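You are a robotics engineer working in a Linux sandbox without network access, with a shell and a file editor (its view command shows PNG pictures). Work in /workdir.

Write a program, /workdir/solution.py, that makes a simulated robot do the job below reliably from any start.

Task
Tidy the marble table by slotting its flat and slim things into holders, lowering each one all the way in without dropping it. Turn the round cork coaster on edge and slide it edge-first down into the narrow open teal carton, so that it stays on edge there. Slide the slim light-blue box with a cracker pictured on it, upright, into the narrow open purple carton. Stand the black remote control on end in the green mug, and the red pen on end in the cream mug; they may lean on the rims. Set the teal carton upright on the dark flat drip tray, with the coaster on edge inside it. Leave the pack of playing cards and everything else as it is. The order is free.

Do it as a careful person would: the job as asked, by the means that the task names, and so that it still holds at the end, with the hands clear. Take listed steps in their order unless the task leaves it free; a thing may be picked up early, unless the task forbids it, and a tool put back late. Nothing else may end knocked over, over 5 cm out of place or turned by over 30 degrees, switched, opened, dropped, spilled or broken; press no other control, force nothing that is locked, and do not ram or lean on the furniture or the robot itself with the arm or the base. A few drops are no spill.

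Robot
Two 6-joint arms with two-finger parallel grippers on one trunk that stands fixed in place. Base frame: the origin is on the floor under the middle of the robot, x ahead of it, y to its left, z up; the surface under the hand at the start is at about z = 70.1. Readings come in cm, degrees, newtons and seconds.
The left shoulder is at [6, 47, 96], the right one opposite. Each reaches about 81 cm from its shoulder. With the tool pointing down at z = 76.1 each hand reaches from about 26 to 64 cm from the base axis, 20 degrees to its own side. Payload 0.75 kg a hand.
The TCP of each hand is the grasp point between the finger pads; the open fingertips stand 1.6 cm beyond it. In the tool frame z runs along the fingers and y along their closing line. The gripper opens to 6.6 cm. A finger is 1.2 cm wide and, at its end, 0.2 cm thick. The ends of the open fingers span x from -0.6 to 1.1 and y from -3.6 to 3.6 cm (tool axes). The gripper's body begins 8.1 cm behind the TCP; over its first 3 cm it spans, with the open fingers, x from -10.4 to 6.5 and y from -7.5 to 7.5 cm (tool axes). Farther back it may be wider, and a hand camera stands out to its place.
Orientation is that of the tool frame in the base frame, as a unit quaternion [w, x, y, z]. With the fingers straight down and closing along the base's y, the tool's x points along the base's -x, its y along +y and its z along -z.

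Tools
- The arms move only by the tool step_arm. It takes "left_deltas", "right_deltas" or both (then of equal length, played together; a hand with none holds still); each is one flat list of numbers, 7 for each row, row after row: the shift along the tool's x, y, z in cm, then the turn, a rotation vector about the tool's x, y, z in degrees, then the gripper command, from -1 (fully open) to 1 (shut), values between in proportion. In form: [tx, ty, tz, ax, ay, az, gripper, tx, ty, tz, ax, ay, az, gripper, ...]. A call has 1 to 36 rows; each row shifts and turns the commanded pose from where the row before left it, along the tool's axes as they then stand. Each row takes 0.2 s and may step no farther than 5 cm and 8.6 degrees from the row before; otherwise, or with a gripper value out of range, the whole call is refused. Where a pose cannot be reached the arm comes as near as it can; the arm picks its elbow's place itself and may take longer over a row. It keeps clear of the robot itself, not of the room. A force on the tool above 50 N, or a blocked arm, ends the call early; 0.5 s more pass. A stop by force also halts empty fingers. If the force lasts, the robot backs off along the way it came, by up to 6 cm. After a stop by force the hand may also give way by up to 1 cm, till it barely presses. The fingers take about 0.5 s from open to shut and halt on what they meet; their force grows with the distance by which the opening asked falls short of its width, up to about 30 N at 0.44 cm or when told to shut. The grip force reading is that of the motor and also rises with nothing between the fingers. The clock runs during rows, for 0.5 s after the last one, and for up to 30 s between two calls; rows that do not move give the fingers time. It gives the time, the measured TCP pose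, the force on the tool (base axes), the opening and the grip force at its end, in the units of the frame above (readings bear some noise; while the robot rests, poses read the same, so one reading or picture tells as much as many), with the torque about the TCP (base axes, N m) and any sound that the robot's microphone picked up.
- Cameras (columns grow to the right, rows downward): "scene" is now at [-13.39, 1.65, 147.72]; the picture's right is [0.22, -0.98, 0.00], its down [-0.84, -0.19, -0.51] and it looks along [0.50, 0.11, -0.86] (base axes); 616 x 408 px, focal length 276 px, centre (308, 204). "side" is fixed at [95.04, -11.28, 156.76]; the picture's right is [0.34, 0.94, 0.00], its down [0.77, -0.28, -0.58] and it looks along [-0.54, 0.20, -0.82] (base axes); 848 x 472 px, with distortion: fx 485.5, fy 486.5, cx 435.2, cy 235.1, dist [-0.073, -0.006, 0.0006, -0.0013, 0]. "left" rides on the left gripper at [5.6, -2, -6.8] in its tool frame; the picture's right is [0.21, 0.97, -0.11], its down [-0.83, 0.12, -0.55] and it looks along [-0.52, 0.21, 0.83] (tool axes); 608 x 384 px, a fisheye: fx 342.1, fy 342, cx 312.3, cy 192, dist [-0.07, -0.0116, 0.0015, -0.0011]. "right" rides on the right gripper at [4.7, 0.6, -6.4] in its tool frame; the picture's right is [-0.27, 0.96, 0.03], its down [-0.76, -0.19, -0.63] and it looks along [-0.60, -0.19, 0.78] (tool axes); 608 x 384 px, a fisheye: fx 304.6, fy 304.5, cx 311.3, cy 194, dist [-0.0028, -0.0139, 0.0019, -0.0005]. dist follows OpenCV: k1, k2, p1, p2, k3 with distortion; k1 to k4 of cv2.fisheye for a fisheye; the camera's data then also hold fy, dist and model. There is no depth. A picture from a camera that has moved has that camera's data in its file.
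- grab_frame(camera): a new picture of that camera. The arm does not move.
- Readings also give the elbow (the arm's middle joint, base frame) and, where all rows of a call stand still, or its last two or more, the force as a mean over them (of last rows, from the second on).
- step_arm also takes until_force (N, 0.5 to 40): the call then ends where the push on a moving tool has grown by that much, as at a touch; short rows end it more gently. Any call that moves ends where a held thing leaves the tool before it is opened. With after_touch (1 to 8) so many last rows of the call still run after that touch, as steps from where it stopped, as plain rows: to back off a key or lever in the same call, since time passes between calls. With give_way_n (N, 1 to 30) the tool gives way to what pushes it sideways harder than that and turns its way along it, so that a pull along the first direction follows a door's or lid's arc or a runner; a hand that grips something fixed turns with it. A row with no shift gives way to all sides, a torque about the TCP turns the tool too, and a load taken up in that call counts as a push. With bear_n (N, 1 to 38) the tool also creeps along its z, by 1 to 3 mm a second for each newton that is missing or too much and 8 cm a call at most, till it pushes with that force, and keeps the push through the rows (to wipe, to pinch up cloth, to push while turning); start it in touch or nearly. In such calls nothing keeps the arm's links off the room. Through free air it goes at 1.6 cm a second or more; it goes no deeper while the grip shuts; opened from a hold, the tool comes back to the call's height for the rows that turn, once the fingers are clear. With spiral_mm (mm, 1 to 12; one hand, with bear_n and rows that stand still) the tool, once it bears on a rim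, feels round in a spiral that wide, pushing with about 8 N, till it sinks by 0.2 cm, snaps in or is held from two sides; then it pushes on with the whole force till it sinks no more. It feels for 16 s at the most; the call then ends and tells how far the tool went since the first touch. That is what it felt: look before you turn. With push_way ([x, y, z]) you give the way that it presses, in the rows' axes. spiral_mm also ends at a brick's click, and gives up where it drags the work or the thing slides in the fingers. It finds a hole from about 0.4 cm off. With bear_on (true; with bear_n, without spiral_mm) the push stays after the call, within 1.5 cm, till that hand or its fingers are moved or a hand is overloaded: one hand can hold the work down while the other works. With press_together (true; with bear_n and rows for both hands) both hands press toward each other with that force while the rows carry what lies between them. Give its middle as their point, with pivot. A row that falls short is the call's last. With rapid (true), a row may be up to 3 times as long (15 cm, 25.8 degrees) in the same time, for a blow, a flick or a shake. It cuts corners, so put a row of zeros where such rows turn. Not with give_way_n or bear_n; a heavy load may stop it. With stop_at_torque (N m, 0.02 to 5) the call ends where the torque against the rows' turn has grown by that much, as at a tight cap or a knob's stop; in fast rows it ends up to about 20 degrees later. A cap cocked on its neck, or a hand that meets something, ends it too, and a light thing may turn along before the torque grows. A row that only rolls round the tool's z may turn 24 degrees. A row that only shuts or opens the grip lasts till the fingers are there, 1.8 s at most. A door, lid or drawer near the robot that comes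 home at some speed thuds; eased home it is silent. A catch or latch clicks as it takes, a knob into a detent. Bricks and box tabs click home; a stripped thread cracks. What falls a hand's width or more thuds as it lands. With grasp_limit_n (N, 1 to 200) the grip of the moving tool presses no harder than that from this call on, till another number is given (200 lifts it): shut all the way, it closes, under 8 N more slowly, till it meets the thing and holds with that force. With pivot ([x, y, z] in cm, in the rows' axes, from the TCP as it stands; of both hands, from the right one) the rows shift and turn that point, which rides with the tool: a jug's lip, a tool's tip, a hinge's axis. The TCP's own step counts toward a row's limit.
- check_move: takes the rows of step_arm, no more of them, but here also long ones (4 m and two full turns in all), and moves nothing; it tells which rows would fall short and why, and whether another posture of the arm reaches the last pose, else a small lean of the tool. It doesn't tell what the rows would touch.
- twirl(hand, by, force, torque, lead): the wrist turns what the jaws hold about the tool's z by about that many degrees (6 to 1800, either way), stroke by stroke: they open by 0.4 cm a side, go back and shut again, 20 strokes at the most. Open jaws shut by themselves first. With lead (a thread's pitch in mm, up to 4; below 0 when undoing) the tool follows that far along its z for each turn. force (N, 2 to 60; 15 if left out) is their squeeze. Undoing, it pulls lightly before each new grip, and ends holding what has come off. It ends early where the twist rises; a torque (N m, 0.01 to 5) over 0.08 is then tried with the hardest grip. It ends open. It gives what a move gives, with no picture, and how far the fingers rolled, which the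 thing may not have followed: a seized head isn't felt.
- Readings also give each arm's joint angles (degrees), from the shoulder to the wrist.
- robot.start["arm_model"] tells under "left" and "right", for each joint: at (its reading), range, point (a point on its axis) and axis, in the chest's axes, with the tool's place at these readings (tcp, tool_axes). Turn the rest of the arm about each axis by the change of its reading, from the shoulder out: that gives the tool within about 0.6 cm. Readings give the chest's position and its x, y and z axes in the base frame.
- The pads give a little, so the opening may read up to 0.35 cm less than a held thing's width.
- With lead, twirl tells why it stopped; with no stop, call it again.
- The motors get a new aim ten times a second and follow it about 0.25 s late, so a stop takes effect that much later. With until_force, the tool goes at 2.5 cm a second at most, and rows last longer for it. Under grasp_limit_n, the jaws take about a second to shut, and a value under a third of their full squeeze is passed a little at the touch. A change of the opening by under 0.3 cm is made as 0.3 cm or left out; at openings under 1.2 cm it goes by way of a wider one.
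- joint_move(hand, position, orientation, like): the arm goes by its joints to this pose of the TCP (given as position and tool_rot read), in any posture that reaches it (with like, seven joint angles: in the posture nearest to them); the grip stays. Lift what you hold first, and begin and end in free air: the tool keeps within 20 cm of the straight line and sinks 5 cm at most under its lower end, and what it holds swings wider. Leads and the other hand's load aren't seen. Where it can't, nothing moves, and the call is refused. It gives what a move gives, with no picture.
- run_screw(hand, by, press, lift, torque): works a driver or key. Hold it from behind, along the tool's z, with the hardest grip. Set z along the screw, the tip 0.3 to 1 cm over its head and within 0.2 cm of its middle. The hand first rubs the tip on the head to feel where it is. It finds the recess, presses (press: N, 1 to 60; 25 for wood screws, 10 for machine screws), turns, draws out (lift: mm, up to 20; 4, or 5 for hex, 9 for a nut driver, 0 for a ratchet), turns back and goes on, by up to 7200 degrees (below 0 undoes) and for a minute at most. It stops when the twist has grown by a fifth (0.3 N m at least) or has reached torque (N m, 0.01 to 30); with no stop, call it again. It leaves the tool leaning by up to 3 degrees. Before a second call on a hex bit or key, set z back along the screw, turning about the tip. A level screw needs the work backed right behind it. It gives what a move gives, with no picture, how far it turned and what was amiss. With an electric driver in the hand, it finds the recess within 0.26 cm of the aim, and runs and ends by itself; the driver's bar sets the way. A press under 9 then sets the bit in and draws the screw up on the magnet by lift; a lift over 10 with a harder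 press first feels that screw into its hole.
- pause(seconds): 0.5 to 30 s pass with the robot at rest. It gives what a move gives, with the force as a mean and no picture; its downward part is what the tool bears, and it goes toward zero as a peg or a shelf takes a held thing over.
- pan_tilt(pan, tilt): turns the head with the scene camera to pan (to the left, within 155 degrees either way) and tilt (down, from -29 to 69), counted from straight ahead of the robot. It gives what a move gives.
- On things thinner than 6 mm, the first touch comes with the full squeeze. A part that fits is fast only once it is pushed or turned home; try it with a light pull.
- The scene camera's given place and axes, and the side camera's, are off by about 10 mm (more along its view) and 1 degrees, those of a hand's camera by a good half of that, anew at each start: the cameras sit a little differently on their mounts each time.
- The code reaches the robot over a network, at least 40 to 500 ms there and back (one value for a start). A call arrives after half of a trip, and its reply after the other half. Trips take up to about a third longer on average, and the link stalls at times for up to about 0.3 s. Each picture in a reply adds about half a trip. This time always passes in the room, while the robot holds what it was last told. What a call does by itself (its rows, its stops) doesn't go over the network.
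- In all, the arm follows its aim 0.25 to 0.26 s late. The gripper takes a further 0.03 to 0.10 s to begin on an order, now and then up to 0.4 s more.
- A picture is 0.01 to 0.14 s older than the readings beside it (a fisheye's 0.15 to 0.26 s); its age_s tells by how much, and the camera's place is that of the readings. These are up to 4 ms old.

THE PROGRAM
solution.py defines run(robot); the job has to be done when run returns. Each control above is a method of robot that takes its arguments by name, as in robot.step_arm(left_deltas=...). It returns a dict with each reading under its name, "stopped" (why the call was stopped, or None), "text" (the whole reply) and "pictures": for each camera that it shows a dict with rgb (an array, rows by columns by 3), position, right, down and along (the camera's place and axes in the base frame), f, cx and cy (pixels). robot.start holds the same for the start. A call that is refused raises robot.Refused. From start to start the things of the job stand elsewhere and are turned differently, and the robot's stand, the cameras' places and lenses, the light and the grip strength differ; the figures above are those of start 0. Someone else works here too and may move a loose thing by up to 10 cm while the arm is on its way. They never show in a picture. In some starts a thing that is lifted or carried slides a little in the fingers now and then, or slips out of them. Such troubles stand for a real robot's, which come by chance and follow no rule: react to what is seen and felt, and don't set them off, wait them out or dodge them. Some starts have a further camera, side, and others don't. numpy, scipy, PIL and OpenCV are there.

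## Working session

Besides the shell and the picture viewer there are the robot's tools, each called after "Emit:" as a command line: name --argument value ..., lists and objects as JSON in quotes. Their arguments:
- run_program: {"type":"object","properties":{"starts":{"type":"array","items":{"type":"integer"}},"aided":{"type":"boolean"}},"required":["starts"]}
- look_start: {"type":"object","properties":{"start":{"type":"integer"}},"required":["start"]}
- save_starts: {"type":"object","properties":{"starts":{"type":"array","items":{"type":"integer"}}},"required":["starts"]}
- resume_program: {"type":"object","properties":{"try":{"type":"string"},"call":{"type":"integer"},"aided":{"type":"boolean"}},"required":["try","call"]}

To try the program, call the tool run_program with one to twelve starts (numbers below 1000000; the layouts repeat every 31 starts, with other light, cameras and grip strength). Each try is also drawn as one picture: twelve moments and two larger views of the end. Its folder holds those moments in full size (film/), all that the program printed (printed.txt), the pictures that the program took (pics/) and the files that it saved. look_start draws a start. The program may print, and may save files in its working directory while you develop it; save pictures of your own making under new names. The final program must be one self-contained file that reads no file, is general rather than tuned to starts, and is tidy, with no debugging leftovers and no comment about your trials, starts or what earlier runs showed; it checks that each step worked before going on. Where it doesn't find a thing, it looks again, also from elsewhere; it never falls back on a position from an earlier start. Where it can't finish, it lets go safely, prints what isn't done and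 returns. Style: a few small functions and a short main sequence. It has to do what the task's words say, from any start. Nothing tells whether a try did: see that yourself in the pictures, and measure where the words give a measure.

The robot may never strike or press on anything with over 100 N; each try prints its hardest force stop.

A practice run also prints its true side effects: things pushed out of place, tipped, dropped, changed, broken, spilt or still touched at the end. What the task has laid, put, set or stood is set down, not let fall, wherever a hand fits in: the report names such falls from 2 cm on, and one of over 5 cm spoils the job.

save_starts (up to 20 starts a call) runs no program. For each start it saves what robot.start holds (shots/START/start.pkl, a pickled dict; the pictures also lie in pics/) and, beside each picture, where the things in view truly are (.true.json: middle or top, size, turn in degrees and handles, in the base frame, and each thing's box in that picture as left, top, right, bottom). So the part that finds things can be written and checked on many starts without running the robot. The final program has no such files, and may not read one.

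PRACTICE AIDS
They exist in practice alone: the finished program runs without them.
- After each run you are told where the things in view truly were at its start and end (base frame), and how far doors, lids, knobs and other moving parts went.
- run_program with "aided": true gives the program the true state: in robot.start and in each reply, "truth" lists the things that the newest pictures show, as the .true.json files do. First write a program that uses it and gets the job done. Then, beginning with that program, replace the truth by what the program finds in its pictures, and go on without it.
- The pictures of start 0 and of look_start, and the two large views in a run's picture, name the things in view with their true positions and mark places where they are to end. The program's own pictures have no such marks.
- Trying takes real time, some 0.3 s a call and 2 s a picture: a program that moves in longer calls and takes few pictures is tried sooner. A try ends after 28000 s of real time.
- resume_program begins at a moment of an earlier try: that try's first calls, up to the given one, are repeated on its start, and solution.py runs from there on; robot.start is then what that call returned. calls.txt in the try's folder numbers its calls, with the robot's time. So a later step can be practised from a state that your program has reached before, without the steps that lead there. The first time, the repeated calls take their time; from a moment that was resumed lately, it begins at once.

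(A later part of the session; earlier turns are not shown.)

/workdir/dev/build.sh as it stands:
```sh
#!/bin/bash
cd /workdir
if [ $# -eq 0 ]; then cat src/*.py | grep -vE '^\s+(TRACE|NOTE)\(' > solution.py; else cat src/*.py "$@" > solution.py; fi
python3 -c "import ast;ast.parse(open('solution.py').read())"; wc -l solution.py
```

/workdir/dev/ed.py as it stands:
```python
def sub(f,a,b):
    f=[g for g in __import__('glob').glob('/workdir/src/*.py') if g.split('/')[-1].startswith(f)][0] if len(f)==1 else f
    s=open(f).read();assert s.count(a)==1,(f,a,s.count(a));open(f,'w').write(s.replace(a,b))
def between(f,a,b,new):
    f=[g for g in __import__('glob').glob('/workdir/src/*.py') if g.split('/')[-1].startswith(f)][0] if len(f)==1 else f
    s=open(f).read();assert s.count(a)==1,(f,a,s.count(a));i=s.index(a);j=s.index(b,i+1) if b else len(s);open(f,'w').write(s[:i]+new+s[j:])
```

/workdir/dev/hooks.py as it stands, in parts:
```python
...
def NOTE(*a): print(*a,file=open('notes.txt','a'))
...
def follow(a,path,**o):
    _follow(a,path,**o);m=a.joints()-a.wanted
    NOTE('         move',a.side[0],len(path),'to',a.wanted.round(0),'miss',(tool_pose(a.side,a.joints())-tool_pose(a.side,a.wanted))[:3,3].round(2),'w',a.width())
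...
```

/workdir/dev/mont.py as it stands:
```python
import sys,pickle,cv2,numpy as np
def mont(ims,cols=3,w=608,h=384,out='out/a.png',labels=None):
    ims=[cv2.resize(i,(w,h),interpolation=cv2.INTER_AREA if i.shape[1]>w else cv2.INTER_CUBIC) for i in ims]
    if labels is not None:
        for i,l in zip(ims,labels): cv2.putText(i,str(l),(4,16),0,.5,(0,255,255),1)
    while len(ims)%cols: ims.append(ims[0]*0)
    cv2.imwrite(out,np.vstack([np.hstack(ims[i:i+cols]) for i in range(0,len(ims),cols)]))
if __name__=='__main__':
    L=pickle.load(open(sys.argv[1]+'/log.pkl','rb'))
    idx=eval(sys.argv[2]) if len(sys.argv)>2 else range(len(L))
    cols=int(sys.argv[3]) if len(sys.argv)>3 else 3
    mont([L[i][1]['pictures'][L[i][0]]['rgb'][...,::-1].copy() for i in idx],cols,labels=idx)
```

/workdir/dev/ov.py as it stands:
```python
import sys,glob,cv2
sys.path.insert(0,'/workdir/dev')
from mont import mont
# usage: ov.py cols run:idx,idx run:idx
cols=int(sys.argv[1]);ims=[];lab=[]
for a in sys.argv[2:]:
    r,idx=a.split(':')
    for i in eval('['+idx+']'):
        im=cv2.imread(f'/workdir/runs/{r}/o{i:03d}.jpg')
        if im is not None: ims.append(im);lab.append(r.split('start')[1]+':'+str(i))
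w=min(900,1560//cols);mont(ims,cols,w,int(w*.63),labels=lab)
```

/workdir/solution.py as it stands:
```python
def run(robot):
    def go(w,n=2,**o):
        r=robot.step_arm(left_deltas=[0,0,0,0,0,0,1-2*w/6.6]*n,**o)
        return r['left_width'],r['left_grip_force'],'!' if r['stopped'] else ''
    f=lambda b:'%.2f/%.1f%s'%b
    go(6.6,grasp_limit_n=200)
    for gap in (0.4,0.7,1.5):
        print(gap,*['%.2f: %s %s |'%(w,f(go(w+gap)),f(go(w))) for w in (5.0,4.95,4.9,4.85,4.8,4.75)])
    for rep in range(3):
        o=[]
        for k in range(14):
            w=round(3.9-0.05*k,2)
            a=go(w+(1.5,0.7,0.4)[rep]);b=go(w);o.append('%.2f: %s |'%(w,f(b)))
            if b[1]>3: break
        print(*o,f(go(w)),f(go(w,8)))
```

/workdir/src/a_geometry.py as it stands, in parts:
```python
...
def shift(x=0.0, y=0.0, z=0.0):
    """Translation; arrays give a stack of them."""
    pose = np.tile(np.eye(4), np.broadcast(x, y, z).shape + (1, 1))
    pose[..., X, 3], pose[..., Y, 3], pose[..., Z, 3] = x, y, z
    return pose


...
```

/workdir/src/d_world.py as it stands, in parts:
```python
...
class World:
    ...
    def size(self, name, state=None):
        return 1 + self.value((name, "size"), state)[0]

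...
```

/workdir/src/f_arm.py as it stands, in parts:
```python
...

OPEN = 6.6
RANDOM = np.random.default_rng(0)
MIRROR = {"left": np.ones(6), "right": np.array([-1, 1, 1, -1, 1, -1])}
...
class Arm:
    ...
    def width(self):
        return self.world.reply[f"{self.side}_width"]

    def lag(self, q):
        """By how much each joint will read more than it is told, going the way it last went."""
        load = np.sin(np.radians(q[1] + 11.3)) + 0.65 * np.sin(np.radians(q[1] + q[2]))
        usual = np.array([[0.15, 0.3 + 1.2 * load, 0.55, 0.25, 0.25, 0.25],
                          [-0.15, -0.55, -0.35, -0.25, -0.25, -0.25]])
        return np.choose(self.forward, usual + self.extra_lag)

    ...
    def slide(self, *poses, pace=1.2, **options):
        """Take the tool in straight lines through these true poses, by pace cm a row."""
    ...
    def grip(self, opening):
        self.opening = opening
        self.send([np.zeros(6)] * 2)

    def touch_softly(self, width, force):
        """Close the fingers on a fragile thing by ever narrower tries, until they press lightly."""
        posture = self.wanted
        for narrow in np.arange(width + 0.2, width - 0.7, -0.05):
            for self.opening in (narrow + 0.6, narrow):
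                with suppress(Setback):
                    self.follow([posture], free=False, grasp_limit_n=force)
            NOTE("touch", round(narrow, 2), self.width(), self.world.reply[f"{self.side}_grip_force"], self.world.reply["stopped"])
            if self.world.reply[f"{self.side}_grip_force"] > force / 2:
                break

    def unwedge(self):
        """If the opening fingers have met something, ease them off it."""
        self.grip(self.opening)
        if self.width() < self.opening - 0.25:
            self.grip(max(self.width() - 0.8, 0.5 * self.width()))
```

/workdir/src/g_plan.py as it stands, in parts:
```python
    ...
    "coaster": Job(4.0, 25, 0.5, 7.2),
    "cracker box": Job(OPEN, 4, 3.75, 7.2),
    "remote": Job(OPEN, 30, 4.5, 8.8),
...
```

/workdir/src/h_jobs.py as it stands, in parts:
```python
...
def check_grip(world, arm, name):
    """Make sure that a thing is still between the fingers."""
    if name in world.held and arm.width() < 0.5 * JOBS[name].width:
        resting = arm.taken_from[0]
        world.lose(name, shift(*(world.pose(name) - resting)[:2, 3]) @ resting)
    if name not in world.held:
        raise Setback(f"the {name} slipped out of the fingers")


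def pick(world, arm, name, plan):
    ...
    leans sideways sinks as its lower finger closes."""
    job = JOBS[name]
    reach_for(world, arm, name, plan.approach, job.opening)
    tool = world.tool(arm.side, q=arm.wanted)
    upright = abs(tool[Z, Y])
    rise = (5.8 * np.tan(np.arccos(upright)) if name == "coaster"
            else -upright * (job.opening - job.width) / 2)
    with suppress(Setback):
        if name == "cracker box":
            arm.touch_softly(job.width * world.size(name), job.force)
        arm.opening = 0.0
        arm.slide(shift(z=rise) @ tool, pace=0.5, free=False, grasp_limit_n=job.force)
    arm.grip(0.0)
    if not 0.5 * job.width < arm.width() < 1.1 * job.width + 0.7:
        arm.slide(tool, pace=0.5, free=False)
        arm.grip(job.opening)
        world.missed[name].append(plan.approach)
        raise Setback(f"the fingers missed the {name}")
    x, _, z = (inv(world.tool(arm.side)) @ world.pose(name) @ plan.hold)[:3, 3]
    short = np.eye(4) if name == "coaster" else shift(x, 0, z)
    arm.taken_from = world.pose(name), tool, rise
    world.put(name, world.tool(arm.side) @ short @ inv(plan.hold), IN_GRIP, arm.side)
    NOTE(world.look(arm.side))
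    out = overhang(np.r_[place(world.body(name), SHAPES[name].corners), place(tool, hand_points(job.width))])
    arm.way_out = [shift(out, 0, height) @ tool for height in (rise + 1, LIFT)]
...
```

```bash
cd /workdir && python3 - <<'E'
exec(open('dev/ed.py').read())
between('f','    def touch_softly','    def unwedge','''    def pinch(self, width, force):
        """Close the fingers on a fragile thing by ever narrower tries, until they press this hard.
        A limit on the grip would be passed at the touch."""
        posture = self.wanted
        for narrow in np.arange(width + 0.2, width - 0.5, -0.025):
            for opening in (narrow + 0.5, narrow):
                self.opening = opening
                with suppress(Setback):
                    self.follow([posture], free=False, grasp_limit_n=NO_LIMIT)
            NOTE("touch", round(narrow, 3), self.width(), self.grip_force(), self.world.reply["stopped"])
            if self.grip_force() > force:
                break

''')
sub('f','OPEN = 6.6\n','OPEN, NO_LIMIT = 6.6, 200\n')
sub('f','''    def lag(self, q):''','''    def grip_force(self):
        return self.world.reply[f"{self.side}_grip_force"]

    def grips(self, width):
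        """Whether the fingers press on something that is not much thinner than this."""
        return self.width() > 0.5 * width and self.grip_force() > 0.8

    def lag(self, q):''')
sub('g','Job(OPEN, 4, 3.75, 7.2)','Job(OPEN, 2.8, 3.87, 7.2)')
between('h','''    with suppress(Setback):
        if name == "cracker box":''','''        arm.slide(tool, pace=0.5, free=False)
        arm.grip(job.opening)''','''    if name == "cracker box":
        arm.pinch(job.width * world.size(name), job.force)
    else:
        arm.opening = 0.0
        with suppress(Setback):
            arm.slide(shift(z=rise) @ tool, pace=0.5, free=False, grasp_limit_n=job.force)
        arm.grip(0.0)
    if not arm.grips(job.width) or arm.width() > 1.1 * job.width + 0.7:
''')
sub('h','if name in world.held and arm.width() < 0.5 * JOBS[name].width:','if name in world.held and not arm.grips(JOBS[name].width):')
E
dev/build.sh dev/hooks.py; grep -n -A200 "PLAN remote" runs/039_start135/notes.txt | grep -v " move " | cut -c1-170 | head -90
```

```text
1893 solution.py
186:PLAN remote left 8.7 Push False
188-> push remote
190-  pic 60 l 359 remo  
193-  pic 61 l 363 remo  
194-confirm remote True [-0.  0.  0. -0. -0.  0.] [-1.6 -2.4  2.9 -0.2  0.  -0.3]
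197-  pic 62 l 366   
198-  pic 63 s 366 coas gree crac purp teal crea pen tray  
199-confirm remote False [-0. -0.  0.  0.  0. -0.] [ 0.  -0.  -0.1  0.1 -0.2 -0.2]
200-! SETBACK push the remote does not show where it should
202:PLAN remote left 8.6 Push False
203-> push remote
205-  pic 64 l 375 gree remo pen  
208-  pic 65 l 380   
209-  pic 66 s 380 gree crac purp teal crea pen tray  
210-confirm remote False [-0. -0.  0.  0.  0. -0.] [-1.4 -2.6  2.8  0.1  0.1 -0.1]
214-  pic 67 l 386   
215-  pic 68 s 386 coas gree crac purp teal crea pen tray  
216-confirm remote False [-0. -0.  0.  0.  0. -0.] [ 0.  -0.  -0.1  0.1  0.  -0.4]
220-  pic 69 l 392  LOST {'remote'}
221-      try remote [ 67.8 -56.7  71.7] sup 0.74 share 1.00 match 0.81
222-      try remote [ 32.7 -62.1  71.7] sup 0.41 share 1.00 match 0.51
223-      try remote [ 51.8 -56.5  71.7] sup 0.54 share 1.00 match 0.57
224-      try remote [21.3 -3.4 71.7] sup 0.00 share 0.00 match 0.00
225-  pic 70 s 392 gree purp teal crea tray LOST {'remote'}
226-confirm remote False [ 0.  0.  0.  0.  0. -0.] [ 0.1 -0.1  0.1  0.  -0.1  0.3]
227-! SETBACK push the remote or the load has shifted
229-      try remote [ 65.2 -56.6  71.7] sup 0.72 share 1.00 match 0.81
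230-      try remote [ 57.7 -56.5  71.7] sup 0.65 share 1.00 match 0.68
231-      try remote [ 32.5 -62.   71.7] sup 0.35 share 1.00 match 0.54
232-      try remote [21.3 -3.4 71.7] sup 0.00 share 0.00 match 0.00
233-  pic 71 s 398 gree crac purp crea pen LOST {'remote'}
234-> survey
236-      try remote [ 51.2 -64.9  71.7] sup 0.40 share 0.48 match 0.09
237-  pic 72 l 403 gree crac purp teal tray LOST {'remote'}
239-      try remote [38.9 22.9 71.7] sup 0.45 share 0.36 match 0.02
240-      try remote [ 29.  -26.3  71.7] sup 0.00 share 0.00 match 0.00
241-  pic 73 l 407 gree crac purp pen LOST {'remote'}
243-      try remote [ 30.  -61.7  71.7] sup 0.39 share 1.00 match -0.10
244-      try remote [ 16.3 -39.1  71.7] sup 0.63 share 0.15 match -0.00
245-      try remote [42.7 25.6 71.7] sup 0.20 share 0.07 match -0.03
246-  pic 74 l 411 coas gree teal crea tray LOST {'remote'}
248-  pic 75 l 415 crac purp remo pen  
250-  pic 76 l 419 coas gree purp teal crea tray  
253-  pic 77 r 437 gree teal crea pen tray  
255-  pic 78 r 441 coas gree purp teal crea pen tray  
257-  pic 79 r 445 gree teal crea remo pen tray  
259-  pic 80 r 450 coas purp teal crea pen tray  
261-  pic 81 r 454 coas teal crea tray  
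263-  pic 82 s 465 gree crac purp teal crea pen tray  
264:PLAN remote left 9.0 Push False
265-> push remote
267-  pic 83 l 477 gree remo  
270-  pic 84 l 482   
271-  pic 85 s 482 gree crac purp teal crea pen tray  
272-confirm remote False [ 0. -0.  0.  0.  0. -0.] [-1.2 -2.4  2.5  0.5  0.   0.4]
275-  pic 86 l 487   
276-  pic 87 s 487 gree crac purp teal crea pen tray  
277-confirm remote False [ 0. -0.  0.  0.  0. -0.] [ 0.   0.1  0.  -0.2  0.1  0. ]
278-! SETBACK push the remote does not show where it should
280:PLAN remote left 8.9 Push False
281-> push remote
283-  pic 88 l 496 gree remo  
286-  pic 89 l 501   
287-  pic 90 s 501 gree crac purp teal crea pen tray  
288-confirm remote False [-0.  0.  0. -0. -0.  0.] [-1.4 -2.3  2.9 -0.2 -0.2 -0.5]
291-  pic 91 l 505   
292-  pic 92 s 505 coas gree crac purp teal crea pen tray  
293-confirm remote False [-0. -0.  0.  0.  0. -0.] [-0.  -0.   0.1  0.1  0.  -0.1]
296-  pic 93 l 511  LOST {'remote'}
297-      try remote [ 65.1 -56.5  71.6] sup 0.73 share 1.00 match 0.81
298-      try remote [ 32.5 -62.   71.6] sup 0.43 share 1.00 match 0.50
299-      try remote [36.8 83.4 71.6] sup 0.42 share 1.00 match 0.47
300-      try remote [21.3 -3.4 71.6] sup 0.00 share 0.00 match 0.00
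301-  pic 94 s 511 gree purp teal crea tray LOST {'remote'}
302-confirm remote False [-0.  0.  0.  0.  0. -0.] [-0.  -0.   0.   0.1  0.1  0.3]
303-! SETBACK push the remote or the load has shifted
305-      try remote [ 64.2 -56.5  71.6] sup 0.73 share 1.00 match 0.81
306-      try remote [ 66.7 -56.5  71.6] sup 0.73 share 1.00 match 0.80
307-      try remote [ 32.4 -62.4  71.6] sup 0.37 share 1.00 match 0.52
308-      try remote [21.3 -3.4 71.6] sup 0.00 share 0.00 match 0.00
309-  pic 95 s 517 gree crac purp crea pen LOST {'remote'}
310-> survey
312-      try remote [ 47.2 -66.7  71.6] sup 0.52 share 0.21 match 0.11
313-      try remote [ 16.3 -11.7  71.6] sup 0.42 share 0.14 match 0.09
314-      try remote [37.3 22.8 71.6] sup 0.30 share 0.13 match -0.08
315-      try remote [23.7 -4.7 71.6] sup 0.50 share 0.10 match 0.06
316-  pic 96 l 523 gree crac purp teal remo tray  
318-  pic 97 l 530 gree crac purp crea pen  
320-  pic 98 l 536 coas gree teal crea tray  
322-  pic 99 l 541 crac purp remo pen  
```

```bash
cd /workdir && export OMP_NUM_THREADS=1 && python3 dev/ov.py 3 039_start135:60,61,62,64,65,69; awk 'NR>322' runs/039_start135/notes.txt | grep -v -E " move |try " | grep -E "PLAN|SETBACK|NEW|^>" | cut -c1-150 | head -70
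```

```text
PLAN remote left 8.9 Push False
> push remote
! SETBACK push the remote does not show where it should
PLAN remote left 8.8 Push False
> push remote
! SETBACK push the remote or the load has shifted
> survey
PLAN remote left 8.8 Push False
> push remote
! SETBACK push the remote does not show where it should
PLAN remote left 8.9 Push False
> push remote
! SETBACK push the remote or the load has shifted
PLAN pen left 0.6 Plan False
> pick pen
> slot_in pen
> let_go pen cream mug
PLAN remote left 8.5 Push False
> push remote
  pic 163 l 874 remo   NEW remote [-0.2 -1.5  0. ]
PLAN remote left 6.5 Plan True
> pick remote
> set_down remote
> let_go remote
PLAN remote right 0.3 Plan False
> pick remote
! SETBACK pick the remote or the load has shifted
  pic 177 s 969 crac purp teal crea remo pen tray   NEW remote [ 34.4 -68.4   0.1]
PLAN remote right 0.2 Plan False
> pick remote
! SETBACK pick the remote is not where it was
PLAN remote right 0.2 Plan False
> pick remote
! SETBACK pick the remote is not where it was
PLAN remote right 0.2 Plan False
> pick remote
! SETBACK pick the remote is not where it was
PLAN remote right 0.2 Plan False
> pick remote
! SETBACK pick the remote is not where it was
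PLAN remote right 0.2 Plan False
> pick remote
! SETBACK pick the remote is not where it was
```

View /workdir/out/a.png

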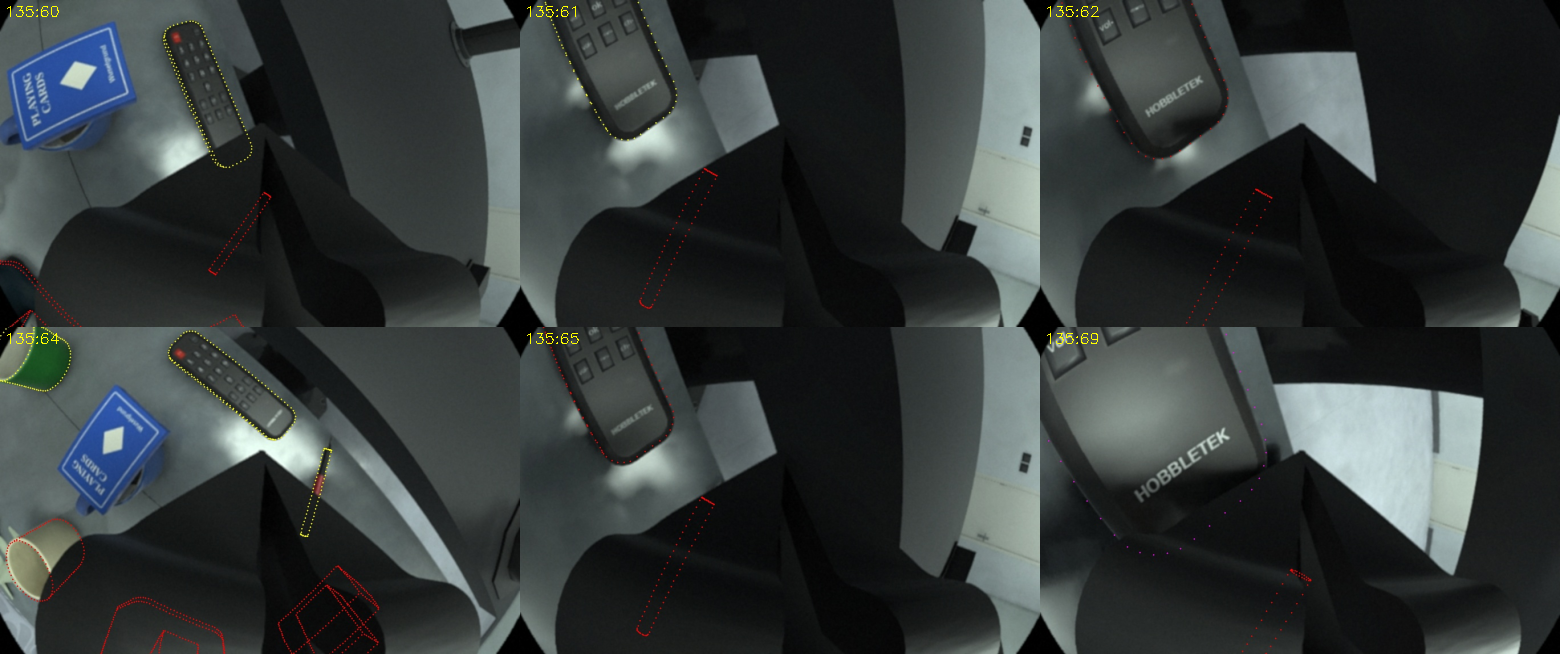

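```bash
cd /workdir && cat src/d_world.py
```

```text
# ---------------------------------------------------------------- what is where

TABLE_HEIGHT = 70.5
CARTON_HEIGHT, MUG_HEIGHT = 7.5, 9.5
GRIP_PLANE = turn(X, 90)
PADS = block([0.3], [-0.5, 0.5, 1.5], [0])
UNPLACED = np.array([4, 4, 0.03, 0.2, 0.2, 25])
UNSEATED = np.array([4, 4, 0.4, 0.5, 0.5, 25])
IN_GRIP = np.array([0.3, 0.3, 0.08, 1.5, 1.5, 3.0])
SLID = np.array([0.6, 0.6, 0.08, 2.5, 2.5, 6.0])
IN_HOLDER = np.array([0.3, 0.3, 0.4, 3.0, 3.0, 5.0])
SIZE_SPREAD = {"coaster": 0.03, "cracker box": 0.03, "purple carton": 0.03, "teal carton": 0.03,
               "tray": 0.04}
# The shares of its outline that must be found, and of its surface that must be in view,
# for a thing to count as found in a new place.
PROOF = {"coaster": (0.55, 0.4), "green mug": (0.5, 0.4), "cracker box": (0.74, 0.5),
         "purple carton": (0.35, 0.2), "teal carton": (0.5, 0.4),
         "cream mug": (0.42, 0.5), "remote": (0.8, 0.6), "pen": (0.55, 0.5), "tray": (0.7, 0.45)}
CELLS = np.moveaxis(np.mgrid[-2:90, -95:96, -2:34], 0, -1).astype(np.float32)
FLAT = [COLOUR_INDEX[colour] for colour in ("slate", "black", "red")]
ANY_BACKDROP = 999.0
HOLDER = {"teal carton": "tray", "coaster": "teal carton", "cracker box": "purple carton",
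          "remote": "green mug", "pen": "cream mug"}
RESTS = {"coaster": [shift(z=CARTON_HEIGHT)]}


class Belief:
    """A Gaussian estimate of named groups of numbers."""

    def __init__(self, spreads):
        ends = np.cumsum([len(spread) for spread in spreads.values()])
        self.slots = {name: np.arange(end - len(spreads[name]), end)
                      for name, end in zip(spreads, ends)}
        self.mean = np.zeros(ends[-1])
        self.cov = np.diag(np.concatenate(list(spreads.values()))**2)

    def loosen(self, name, spread):
        self.cov[self.slots[name], self.slots[name]] += np.square(spread)

    def fade(self, name, spread, keep=0.0):
        """Forget a group, or all but a share of it."""
        slot = self.slots[name]
        self.mean[slot] *= keep
        self.cov[slot] *= keep
        self.cov[:, slot] *= keep
        self.loosen(name, np.multiply(spread, np.sqrt(1 - keep**2)))


class Fit:
    """The belief as it would be after matching one body's outline in a picture.

    pose_of gives the body's pose in the camera's axes for a state; the search begins at start."""

    def __init__(self, belief, groups, pose_of, view, shape, cover, start, reach=8):
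        self.mean, self.cov, self.pose = belief.mean, belief.cov, start
        self.support = self.surprise = self.match = self.share = self.area = 0.0
        slots = np.concatenate([belief.slots[group] for group in groups])
        for span in (reach, (reach + 2) // 2, max(3, reach // 4)):
            edges = find_edges(view, shape, self.pose, cover, span)
            if edges is None or np.count_nonzero(edges[3]) < 4:
                self.support = 0.0
                return
            self.settle(belief, slots, pose_of, view, shape, edges, span)
        self.match, self.share, self.area = likeness(view, shape, self.pose, cover)

    def settle(self, belief, slots, pose_of, view, shape, edges, span):
        """An iterated Kalman update in which stray edges lose their weight."""
        points, pixels, normals, weights = edges

        def misses(poses):
            return ((pixels - view.project(place(poses, points))) * normals).sum(-1)

        noise = np.hypot(0.7, shape.rough * view.focal[0] / norm(place(self.pose, points), axis=1))
        miss, identity = misses(self.pose), np.eye(len(self.mean))
        here = misses(pose_of(self.mean))
        varied = np.array([pose_of(self.mean + 1e-3 * identity[slot]) for slot in slots])
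        slope = np.zeros((len(points), len(self.mean)))
        slope[:, slots] = (here - misses(varied)).T / 1e-3
        for width in np.linspace(span, span / 4, 3):
            trust = weights / noise**2 / (1 + miss**2 / (noise**2 + width**2))**2
            trust *= min(1.0, 14 / weights.sum())
            gain = inv(identity + (slope.T * trust) @ slope @ belief.cov)
            pull = gain @ (slope.T * trust) @ (here + slope @ (self.mean - belief.mean))
            self.mean = belief.mean + belief.cov @ pull
            self.pose = pose_of(self.mean)
            miss = here = misses(self.pose)
        self.cov = (belief.cov @ gain + gain.T @ belief.cov) / 2
        self.surprise = pull @ belief.cov @ pull
        self.support = np.sum((weights > 0) & (np.abs(miss) < 1.7 * noise)) / (len(miss) + 6)

    def merit(self):
        """The share of the outline that was found, less something for wrong colours within it."""
        return self.support - 0.4 * max(0.2 - self.match / max(self.share, 0.01), 0)

    def holds(self, support, share):
        return self.merit() > support and self.share > share and self.surprise < 40 * self.support**2


def slid(poses, middle, moves):
    """Poses moved in their parent's x-y plane and turned about their middles."""
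    centre = place(poses, middle)[..., 0, :]
    x, y, angle = np.moveaxis(moves, -1, 0)
    return (shift(centre[..., X] + x, centre[..., Y] + y) @ turn(Z, angle)
            @ shift(-centre[..., X], -centre[..., Y]) @ poses)


def rate(view, shape, poses, cover):
    """How much of the picture each of many poses explains."""
    rated = [likeness(view, shape, poses[i:i + 400], cover) for i in range(0, len(poses), 400)]
    match, _, area = np.concatenate(rated, axis=1)
    return match * area


def best_matches(view, shape, parent, seeds, cover):
    """Slide and turn seed poses in the parent's plane until the colours agree; gives the best
    pose at each of up to three places."""
    random, found = np.random.default_rng(0), []
    if len(seeds):
        seeds = seeds[np.argsort(-rate(view, shape, parent @ seeds, cover))]
    while len(seeds) and len(found) < 3:
        near = norm(seeds[:, :3, 3] - seeds[0, :3, 3], axis=1) < 10
        best, seeds = seeds[near][:8], seeds[~near]
        for spread in (1.5, 0.9, 0.5, 0.25, 0.12):
            moves = spread * random.normal(size=(12, len(best), 3)) * [1, 1, 12 * any(shape.headings)]
            tried = np.r_[best, slid(best, shape.middle, moves).reshape(-1, 4, 4)]
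            rating = rate(view, shape, parent @ tried, cover)
            best = tried[np.argsort(-rating)[:8]]
        found.append((rating.max(), best[0]))
    return [pose for rating, pose in sorted(found, key=lambda pair: -pair[0]) if rating > 0]


def best_slide(view, shape, parent, start, cover):
    """Swing and shift a held thing between the pads until the colours agree."""
    x, y, angle = block(np.arange(-2, 2.1, 0.5), np.arange(-2, 2.1, 0.5), range(-60, 61, 3)).T
    tried = shift(x, y) @ turn(Z, angle) @ start
    gripped = (shape.gap(place(inv(tried), PADS)).min(1) < 0.3) & (np.hypot(x, y) < 2.1)
    rating = rate(view, shape, parent @ tried[gripped], cover)
    effort = (np.hypot(x, y) / 2 + np.abs(angle) / 60)[gripped]
    return tried[gripped][np.argsort(0.12 * effort * np.abs(rating) - rating)[:1]]


def best_lean(view, shape, parent, start, cover, holder):
    """Tip and shift a thing within the walls of its holder until the colours agree."""
    random, best, pivot = np.random.default_rng(0), start[None], shift(*holder.middle)
    outline = shape.edges[0][::len(shape.edges[0]) // 60]
    for spread, count in ((1.6, 2400), (0.8, 800), (0.4, 400), (0.2, 200)):
        x, y, z, a, b, c = spread * random.normal(size=(6, count)) * random.random(count)
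        moves = shift(x, y, z / 3) @ turn(X, 20 * a) @ turn(Y, 20 * b) @ turn(Z, 20 * c)
        tried = pivot @ moves @ inv(pivot) @ best[np.arange(count) % len(best)]
        points = place(tried, outline)
        within = (holder.gap(points) < 0) | (points[..., Z] > holder.size[Z]) | (points[..., Z] < 0.5)
        tried = np.r_[best, tried[within.all(1)]]
        best = tried[np.argsort(-rate(view, shape, parent @ tried, cover))[:8]]
    return best[0]


class World:
    """Where the things are and how the arms and cameras are off, refined with every picture."""

    PLAY = [0.15, 0.2, 0.2, 0.35, 0.35, 0.4]

    def __init__(self, robot):
        self.robot, self.reply = robot, robot.start
        spreads = {"table": [1.0], "scene": [1.0, 1.0, 1.3, 0.9, 0.9, 0.7]}
        for side in SHOULDER:
            spreads[side] = [0.35, 0.35, 0.65, 0.35, 0.35, 0.35]
            spreads[side, "joints"] = [0.5, 0.6, 0.6, 2.5, 2.5, 2.5]
            spreads[side, "base"] = [0.6, 0.6, 0.6, 0.5, 0.5, 0.5]
            spreads[side, "play"] = self.PLAY
        for name in SHAPES:
            spreads[name], spreads[name, "size"] = UNPLACED, [SIZE_SPREAD.get(name, 0.012)]
        self.belief = Belief(spreads)
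        self.mount = {side: inv(read_pose(self.reply, side))
                      @ stated_pose(self.reply["pictures"][side]) for side in SHOULDER}
        self.pictured_at = {side: read_joints(self.reply, side) for side in SHOULDER}
        self.known, self.held, self.inside, self.views = {}, {}, {}, {}
        self.lost, self.doubted, self.vain_searches = set(), set(), Counter()
        self.missed = {name: [] for name in SHAPES}
        self.clutter = (CELLS[..., X] > 20) & (CELLS[..., Z] > 1) & (CELLS[..., Z] < 12)

    # Poses by the present estimate, or by the given state.

    def value(self, group, state=None):
        return (self.belief.mean if state is None else state)[self.belief.slots[group]]

    def table(self, state=None):
        return TABLE_HEIGHT + self.value("table", state)[0]

    def arm_base(self, side, state=None):
        middle = shift(40, 0, TABLE_HEIGHT)
        return middle @ nudge(self.value((side, "base"), state)) @ inv(middle)

    def joint_error(self, side, state=None):
        return self.value((side, "joints"), state) + self.value((side, "play"), state)

    def tool(self, side, state=None, q=None):
        """Where the tool truly is at the joint readings q (the latest, if left out)."""
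        q = read_joints(self.reply, side) if q is None else q
        return self.arm_base(side, state) @ tool_pose(side, q + self.joint_error(side, state))

    def joints(self, side, poses):
        """The joint readings at which the tool truly has these poses."""
        return joints_for(side, inv(self.arm_base(side)) @ poses) - self.joint_error(side)

    def lens(self, side, state=None):
        return self.mount[side] @ nudge(self.value(side, state))

    def camera(self, view, state=None):
        if view.camera in SHOULDER:
            return self.tool(view.camera, state) @ self.lens(view.camera, state)
        return view.stated @ nudge(self.value("scene", state))

    def parent(self, name, state=None):
        """The frame in whose x-y plane a thing can slide: the pads', a holder's or the table's."""
        if name in self.held:
            return self.tool(self.held[name], state) @ GRIP_PLANE
        if name in self.inside:
            return self.pose(self.inside[name], state)
        return shift(z=self.table(state))

    def pose(self, name, state=None):
        step, start = self.value(name, state), self.known[name]
        pose = nudge(step) @ start
        if name not in self.held:
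            pose[:3, 3] = start[:3, 3] + step[:3]
        return self.parent(name, state) @ pose

    def size(self, name, state=None):
        return 1 + self.value((name, "size"), state)[0]

    def body(self, name, state=None):
        """The pose with the thing's size worked in."""
        return self.pose(name, state) @ np.diag([self.size(name, state)] * 3 + [1])

    def middle(self, name):
        return place(self.body(name), SHAPES[name].middle)[0]

    def put(self, name, pose, spread, keeper=None):
        """Note that a thing now has this pose: in the named hand or holder, or by itself."""
        self.held.pop(name, None)
        self.inside.pop(name, None)
        if keeper:
            (self.held if keeper in SHOULDER else self.inside)[name] = keeper
        self.known[name] = inv(self.parent(name)) @ pose
        self.belief.fade(name, spread)

    def lose(self, name, pose):
        """Note that a thing's place is no longer known; this pose is the best guess."""
        self.put(name, pose, UNSEATED)
        self.lost.add(name)

    def missing(self, name):
        return name not in self.known or name in self.lost

    def is_sunk(self, name):
        """Whether a thing reaches well into its holder."""
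        corners = place(inv(self.body(HOLDER[name])) @ self.body(name), SHAPES[name].corners)
        return (SHAPES[HOLDER[name]].gap(corners + [0, 0, 2.5]) < 0).any()

    def loose(self):
        """The things that are neither in a hand nor in a holder."""
        return set(SHAPES) - set(self.held) - set(self.inside)

    def hand_parts(self, side):
        tool, width = self.tool(side), self.reply[f"{side}_width"]
        return [(shape, tool) for shape in PALM] + [
            (shapes[sign], tool @ shift(y=sign * width / 2))
            for shapes in (FINGERS, KNUCKLES) for sign in (-1, 1)]

    def load(self, side):
        return [(SHAPES[name], self.body(name)) for name in self.held if self.held[name] == side]

    def arm_parts(self, side):
        q, shoulder = read_joints(self.reply, side), shift(*SHOULDER[side])
        return [(FOOT, shoulder), (ARM, shoulder @ turn(Z, q[0]) @ turn(Y, q[1])),
                (ARM, links(side, q)[0]), *self.hand_parts(side)]

    def robot_parts(self):
        return [(PLATFORM, np.eye(4)), *self.arm_parts("left"), *self.arm_parts("right")]

    # Taking in a picture.

    def look(self, camera):
        """Take a picture and update all that it shows; gives the names of the things seen."""
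        picture = self.robot.grab_frame(camera=camera)["pictures"][camera]
        view = self.views[camera] = View(camera, picture)
        self.let_time_pass()
        if camera in SHOULDER and self.reply[f"{camera}_width"] > 6.4:
            self.find_fingers(view)
        depths = {name: self.depth(name, view) for name in self.known if name not in self.lost}
        depths["robot"], seen = self.cover(view, self.robot_parts()), set()
        for name in sorted(SHAPES, key=lambda name: -self.plainness(name, view, depths)):
            cover = self.hiding(name, view, depths)
            if self.track(name, view, cover):
                seen.add(name)
                self.lost.discard(name)
                depths[name] = self.depth(name, view)
            elif (name in self.loose() & set(depths) and not self.unsure(camera)
                  and is_bare(view, depths[name], cover)):
                self.lost.add(name)
                del depths[name]
        self.drop_doubles(view, depths)
        if seen and not self.unsure(camera):
            self.carve(view, depths, seen & self.loose())
        return seen - self.lost

    def drop_doubles(self, view, depths):
        """Of two things that are taken to be in one place, only the likelier one is there."""
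        for pair in combinations(sorted(self.loose() & set(depths) - {"tray"}), 2):
            if norm(self.middle(pair[0]) - self.middle(pair[1])) < 2.5:
                self.lost.add(min(pair, key=lambda name: likeness(
                    view, SHAPES[name], self.in_view(name, view), depths["robot"])[0]))

    def depth(self, name, view, open_top=False):
        return depth_map(view, SHAPES[name], self.in_view(name, view), open_top)

    def hiding(self, name, view, depths):
        """The depth of all that may hide a thing. Anything may lie behind one that is in a hand
        or a holder, it shows through its holder's opening, and black does not show on black."""
        others = {other: depth for other, depth in depths.items() if other != name}
        if name in self.loose():
            return np.min(list(others.values()), axis=0)
        if name == "remote":
            others["robot"] = np.where(np.isinf(others["robot"]), np.inf, 0)
        if HOLDER[name] in others:
            others[HOLDER[name]] = self.depth(HOLDER[name], view, open_top=True)
        return np.min(list(others.values()), axis=0).clip(max=ANY_BACKDROP)

    def cover(self, view, parts):
        """The depth beyond which these parts, and the rim of the lens, hide the view."""
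        back = inv(self.camera(view))
        depths = [depth_map(view, shape, back @ pose) for shape, pose in parts]
        return np.minimum(grey_erosion(np.min(depths, axis=0), 5), view.blind)

    def carve(self, view, depths, seen):
        """Whatever stands on the table besides the known things is not where the marble or a flat
        thing shows through."""
        flat = [depths[name] for name in seen & {"tray", "remote", "pen"}]
        clear = view.bare[::2, ::2] | np.isfinite(flat).any(0) & (view.colours[::2, ::2, FLAT].max(-1) > 0.5)
        clear &= np.isinf(depths["robot"])
        points = CELLS[self.clutter] + [0, 0, self.table()]
        row, column, inside = view.pixels(place(inv(self.camera(view)), points))
        free = inside & clear[row // 2, column // 2]
        for name in seen:
            plan = place(inv(self.body(name)), points) * [1, 1, 0] + SHAPES[name].middle * [0, 0, 1]
            free |= SHAPES[name].gap(plan) < (1.3 if "mug" in name else 2.3)
        self.clutter[self.clutter] = ~free

    def let_time_pass(self):
        for side, before in self.pictured_at.items():
            self.pictured_at[side] = q = read_joints(self.reply, side)
            self.belief.fade((side, "play"), self.PLAY, np.exp(-np.sqrt(norm(q - before) / 30)))
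        for name in self.known:
            self.belief.loosen(name, IN_GRIP / 4 if name in self.held else [0.03, 0.03, 0, 0, 0, 0.3])

    def in_view(self, name, view, state=None):
        return inv(self.camera(view, state)) @ self.body(name, state)

    def fit(self, name, view, cover, start=None):
        """Match a thing's outline, beginning where it is expected or at the pose start."""
        start = self.in_view(name, view) if start is None else start
        groups = ["table", view.camera, name, (name, "size")]
        groups += [self.inside[name]] if name in self.inside else []
        groups += product({view.camera, self.held.get(name)} & set(SHOULDER),
                          ("joints", "base", "play"))
        reach = 0.7 * view.focal[0] / norm(place(start, SHAPES[name].middle))
        return Fit(self.belief, groups, lambda state: self.in_view(name, view, state), view,
                   SHAPES[name], cover, start, int(np.clip(reach, 4, 18)))

    def fit_anew(self, name, view, cover, pose):
        """Match a thing's outline as if it had been moved to this pose in its parent's frame."""
        moved = copy(self)
        moved.known, moved.belief = {**self.known, name: pose}, deepcopy(self.belief)
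        moved.belief.fade(name, SLID if name in self.held else IN_HOLDER if name in self.inside
                          else UNSEATED if name in self.known or pose[Z, 3] > 5 else UNPLACED)
        return moved.fit(name, view, cover)

    def accept(self, fit):
        self.belief.mean, self.belief.cov = fit.mean, fit.cov

    def find_fingers(self, view):
        """Tell how the camera sits on the hand from where it sees the open fingers."""
        side, clear = view.camera, np.full(view.blind.shape, np.inf)
        unsure = self.belief.cov.diagonal()[self.belief.slots[side][X]] > 0.05
        for sign, shape in FINGERS.items():
            def pose_of(state, y=sign * self.reply[f"{side}_width"] / 2):
                return inv(self.lens(side, state)) @ shift(y=y)
            fit = Fit(self.belief, [side], pose_of, view, shape, clear, pose_of(None),
                      36 if unsure else 6)
            if fit.support > 0.5 and fit.surprise < 25:
                self.accept(fit)

    def unsure(self, camera):
        """Whether nothing has told yet which way this camera truly looks."""
        if camera not in SHOULDER:
            return False
        return self.belief.cov.diagonal()[self.belief.slots[camera, "joints"]].max() > 2.0**2

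    def plainness(self, name, view, depths):
        """How well a thing shows where it is expected; the plainest are matched first."""
        if name not in depths or self.unsure(view.camera):
            return 0
        fit = self.fit(name, view, self.hiding(name, view, depths))
        return fit.merit() if fit.holds(0.5, 0.2) else 0

    def track(self, name, view, cover):
        """Match a thing where it is expected, unless it shows clearly better somewhere else."""
        support, share = PROOF[name] if name in self.loose() else (0.5, 0.15)
        options, standard = [], 0
        if name in self.known and not self.unsure(view.camera):
            fit = self.fit(name, view, cover)
            standard = fit.merit()
            if fit.holds(0.7 * support, 0.1):
                options.append((standard, fit, self.known[name]))
        for pose in self.search(name, view, cover) if standard < 0.7 else []:
            if name in self.known and not options:
                start = self.in_view(name, view) @ inv(self.pose(name)) @ self.parent(name) @ pose
                fit = self.fit(name, view, cover, start)
                if fit.holds(0.8 * support, share / 2):
                    options.append((fit.merit(), fit, self.known[name]))
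            fit = self.fit_anew(name, view, cover, pose)
            TRACE(self, name, view, fit, (support, share), pose, standard)
            if (fit.holds(self.eased(support, name, pose), share)
                    and self.may_be_at(name, view, cover, fit.pose)):
                options.append((fit.merit() - 0.2, fit, pose))
        if options:
            _, fit, self.known[name] = max(options, key=lambda option: option[0])
            self.accept(fit)
        return bool(options)

    def eased(self, support, name, pose):
        """Less proof will do near a thing's old place, and the longer it has been searched for."""
        moved = norm((pose - self.known[name])[:3, 3]) if name in self.known else np.inf
        if name in self.lost and moved < 11:
            support *= 0.8
        return min(support, 0.65 if moved < 4 else 1) * 0.9**self.vain_searches[name]

    def may_be_at(self, name, view, cover, pose):
        """A thing whose place is known does not count as moved just for being half hidden."""
        if self.missing(name) or name not in self.loose():
            return True
        shape = SHAPES[name]
        return has_moved(view, shape, self.depth(name, view) < cover, depth_map(view, shape, pose) < cover)

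    def search(self, name, view, cover):
        """Poses in its parent's frame in which a thing agrees with the picture's colours."""
        shape, size = SHAPES[name], np.diag([self.size(name)] * 3 + [1])
        parent = inv(self.camera(view)) @ self.parent(name)
        if name in self.held and (self.held[name] == view.camera or self.is_sunk(name)):
            return []
        if name in self.held:
            start = inv(self.parent(name)) @ self.body(name)
            return list(best_slide(view, shape, parent, start, cover) @ inv(size))
        if name in self.inside:
            holder = SHAPES[self.inside[name]]
            if self.inside[name] in self.lost or not view.pixels(place(parent, holder.middle))[2][0]:
                return []
            return [best_lean(view, shape, parent, self.known[name] @ size, cover, holder) @ inv(size)]
        seed_sets = [self.seeds(name, view, cover)]
        seed_sets += [np.array(8 * [self.known[name]])] if name in self.known else []
        return [pose @ inv(size) for seeds in seed_sets
                for pose in best_matches(view, shape, parent, seeds @ size, cover)]

    def seeds(self, name, view, cover):
        """Poses in the parent's frame from which to begin a search."""
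        shape = SHAPES[name]
        eye = inv(self.parent(name)) @ self.camera(view)
        coloured = view.colours[::2, ::2, shape.main_colour] > 0.5
        rays, seeds = view.rays[coloured] @ eye[:3, :3].T, []
        for rest in RESTS.get(name, [np.eye(4)]):
            middle = place(rest, shape.middle)[0]
            reach = (eye[Z, 3] - middle[Z]) / np.maximum(-rays[:, Z], 1e-3)
            spots = eye[:2, 3] + reach[:, None] * rays[:, :2]
            near = ((reach < cover[coloured] + 2) & (rays[:, Z] < -0.35) & (spots[:, X] > 15)
                    & (spots[:, X] < 76) & (np.abs(spots[:, Y]) < 90))
            if name in self.known and name not in self.lost:
                near &= norm(spots - self.middle(name)[:2], axis=1) < 16
            pitch = np.clip(shape.size[:2].min() / 2.5, 0.6, 4)
            spots = np.unique(np.rint(spots[near] / pitch), axis=0) * pitch - middle[:2]
            moves = [(x, y, angle) for x, y in spots[::1 + len(spots) // 120]
                     for angle in shape.headings]
            seeds += list(slid(rest, shape.middle, np.array(moves))) if moves else []
        return np.reshape(seeds, (-1, 4, 4))
```

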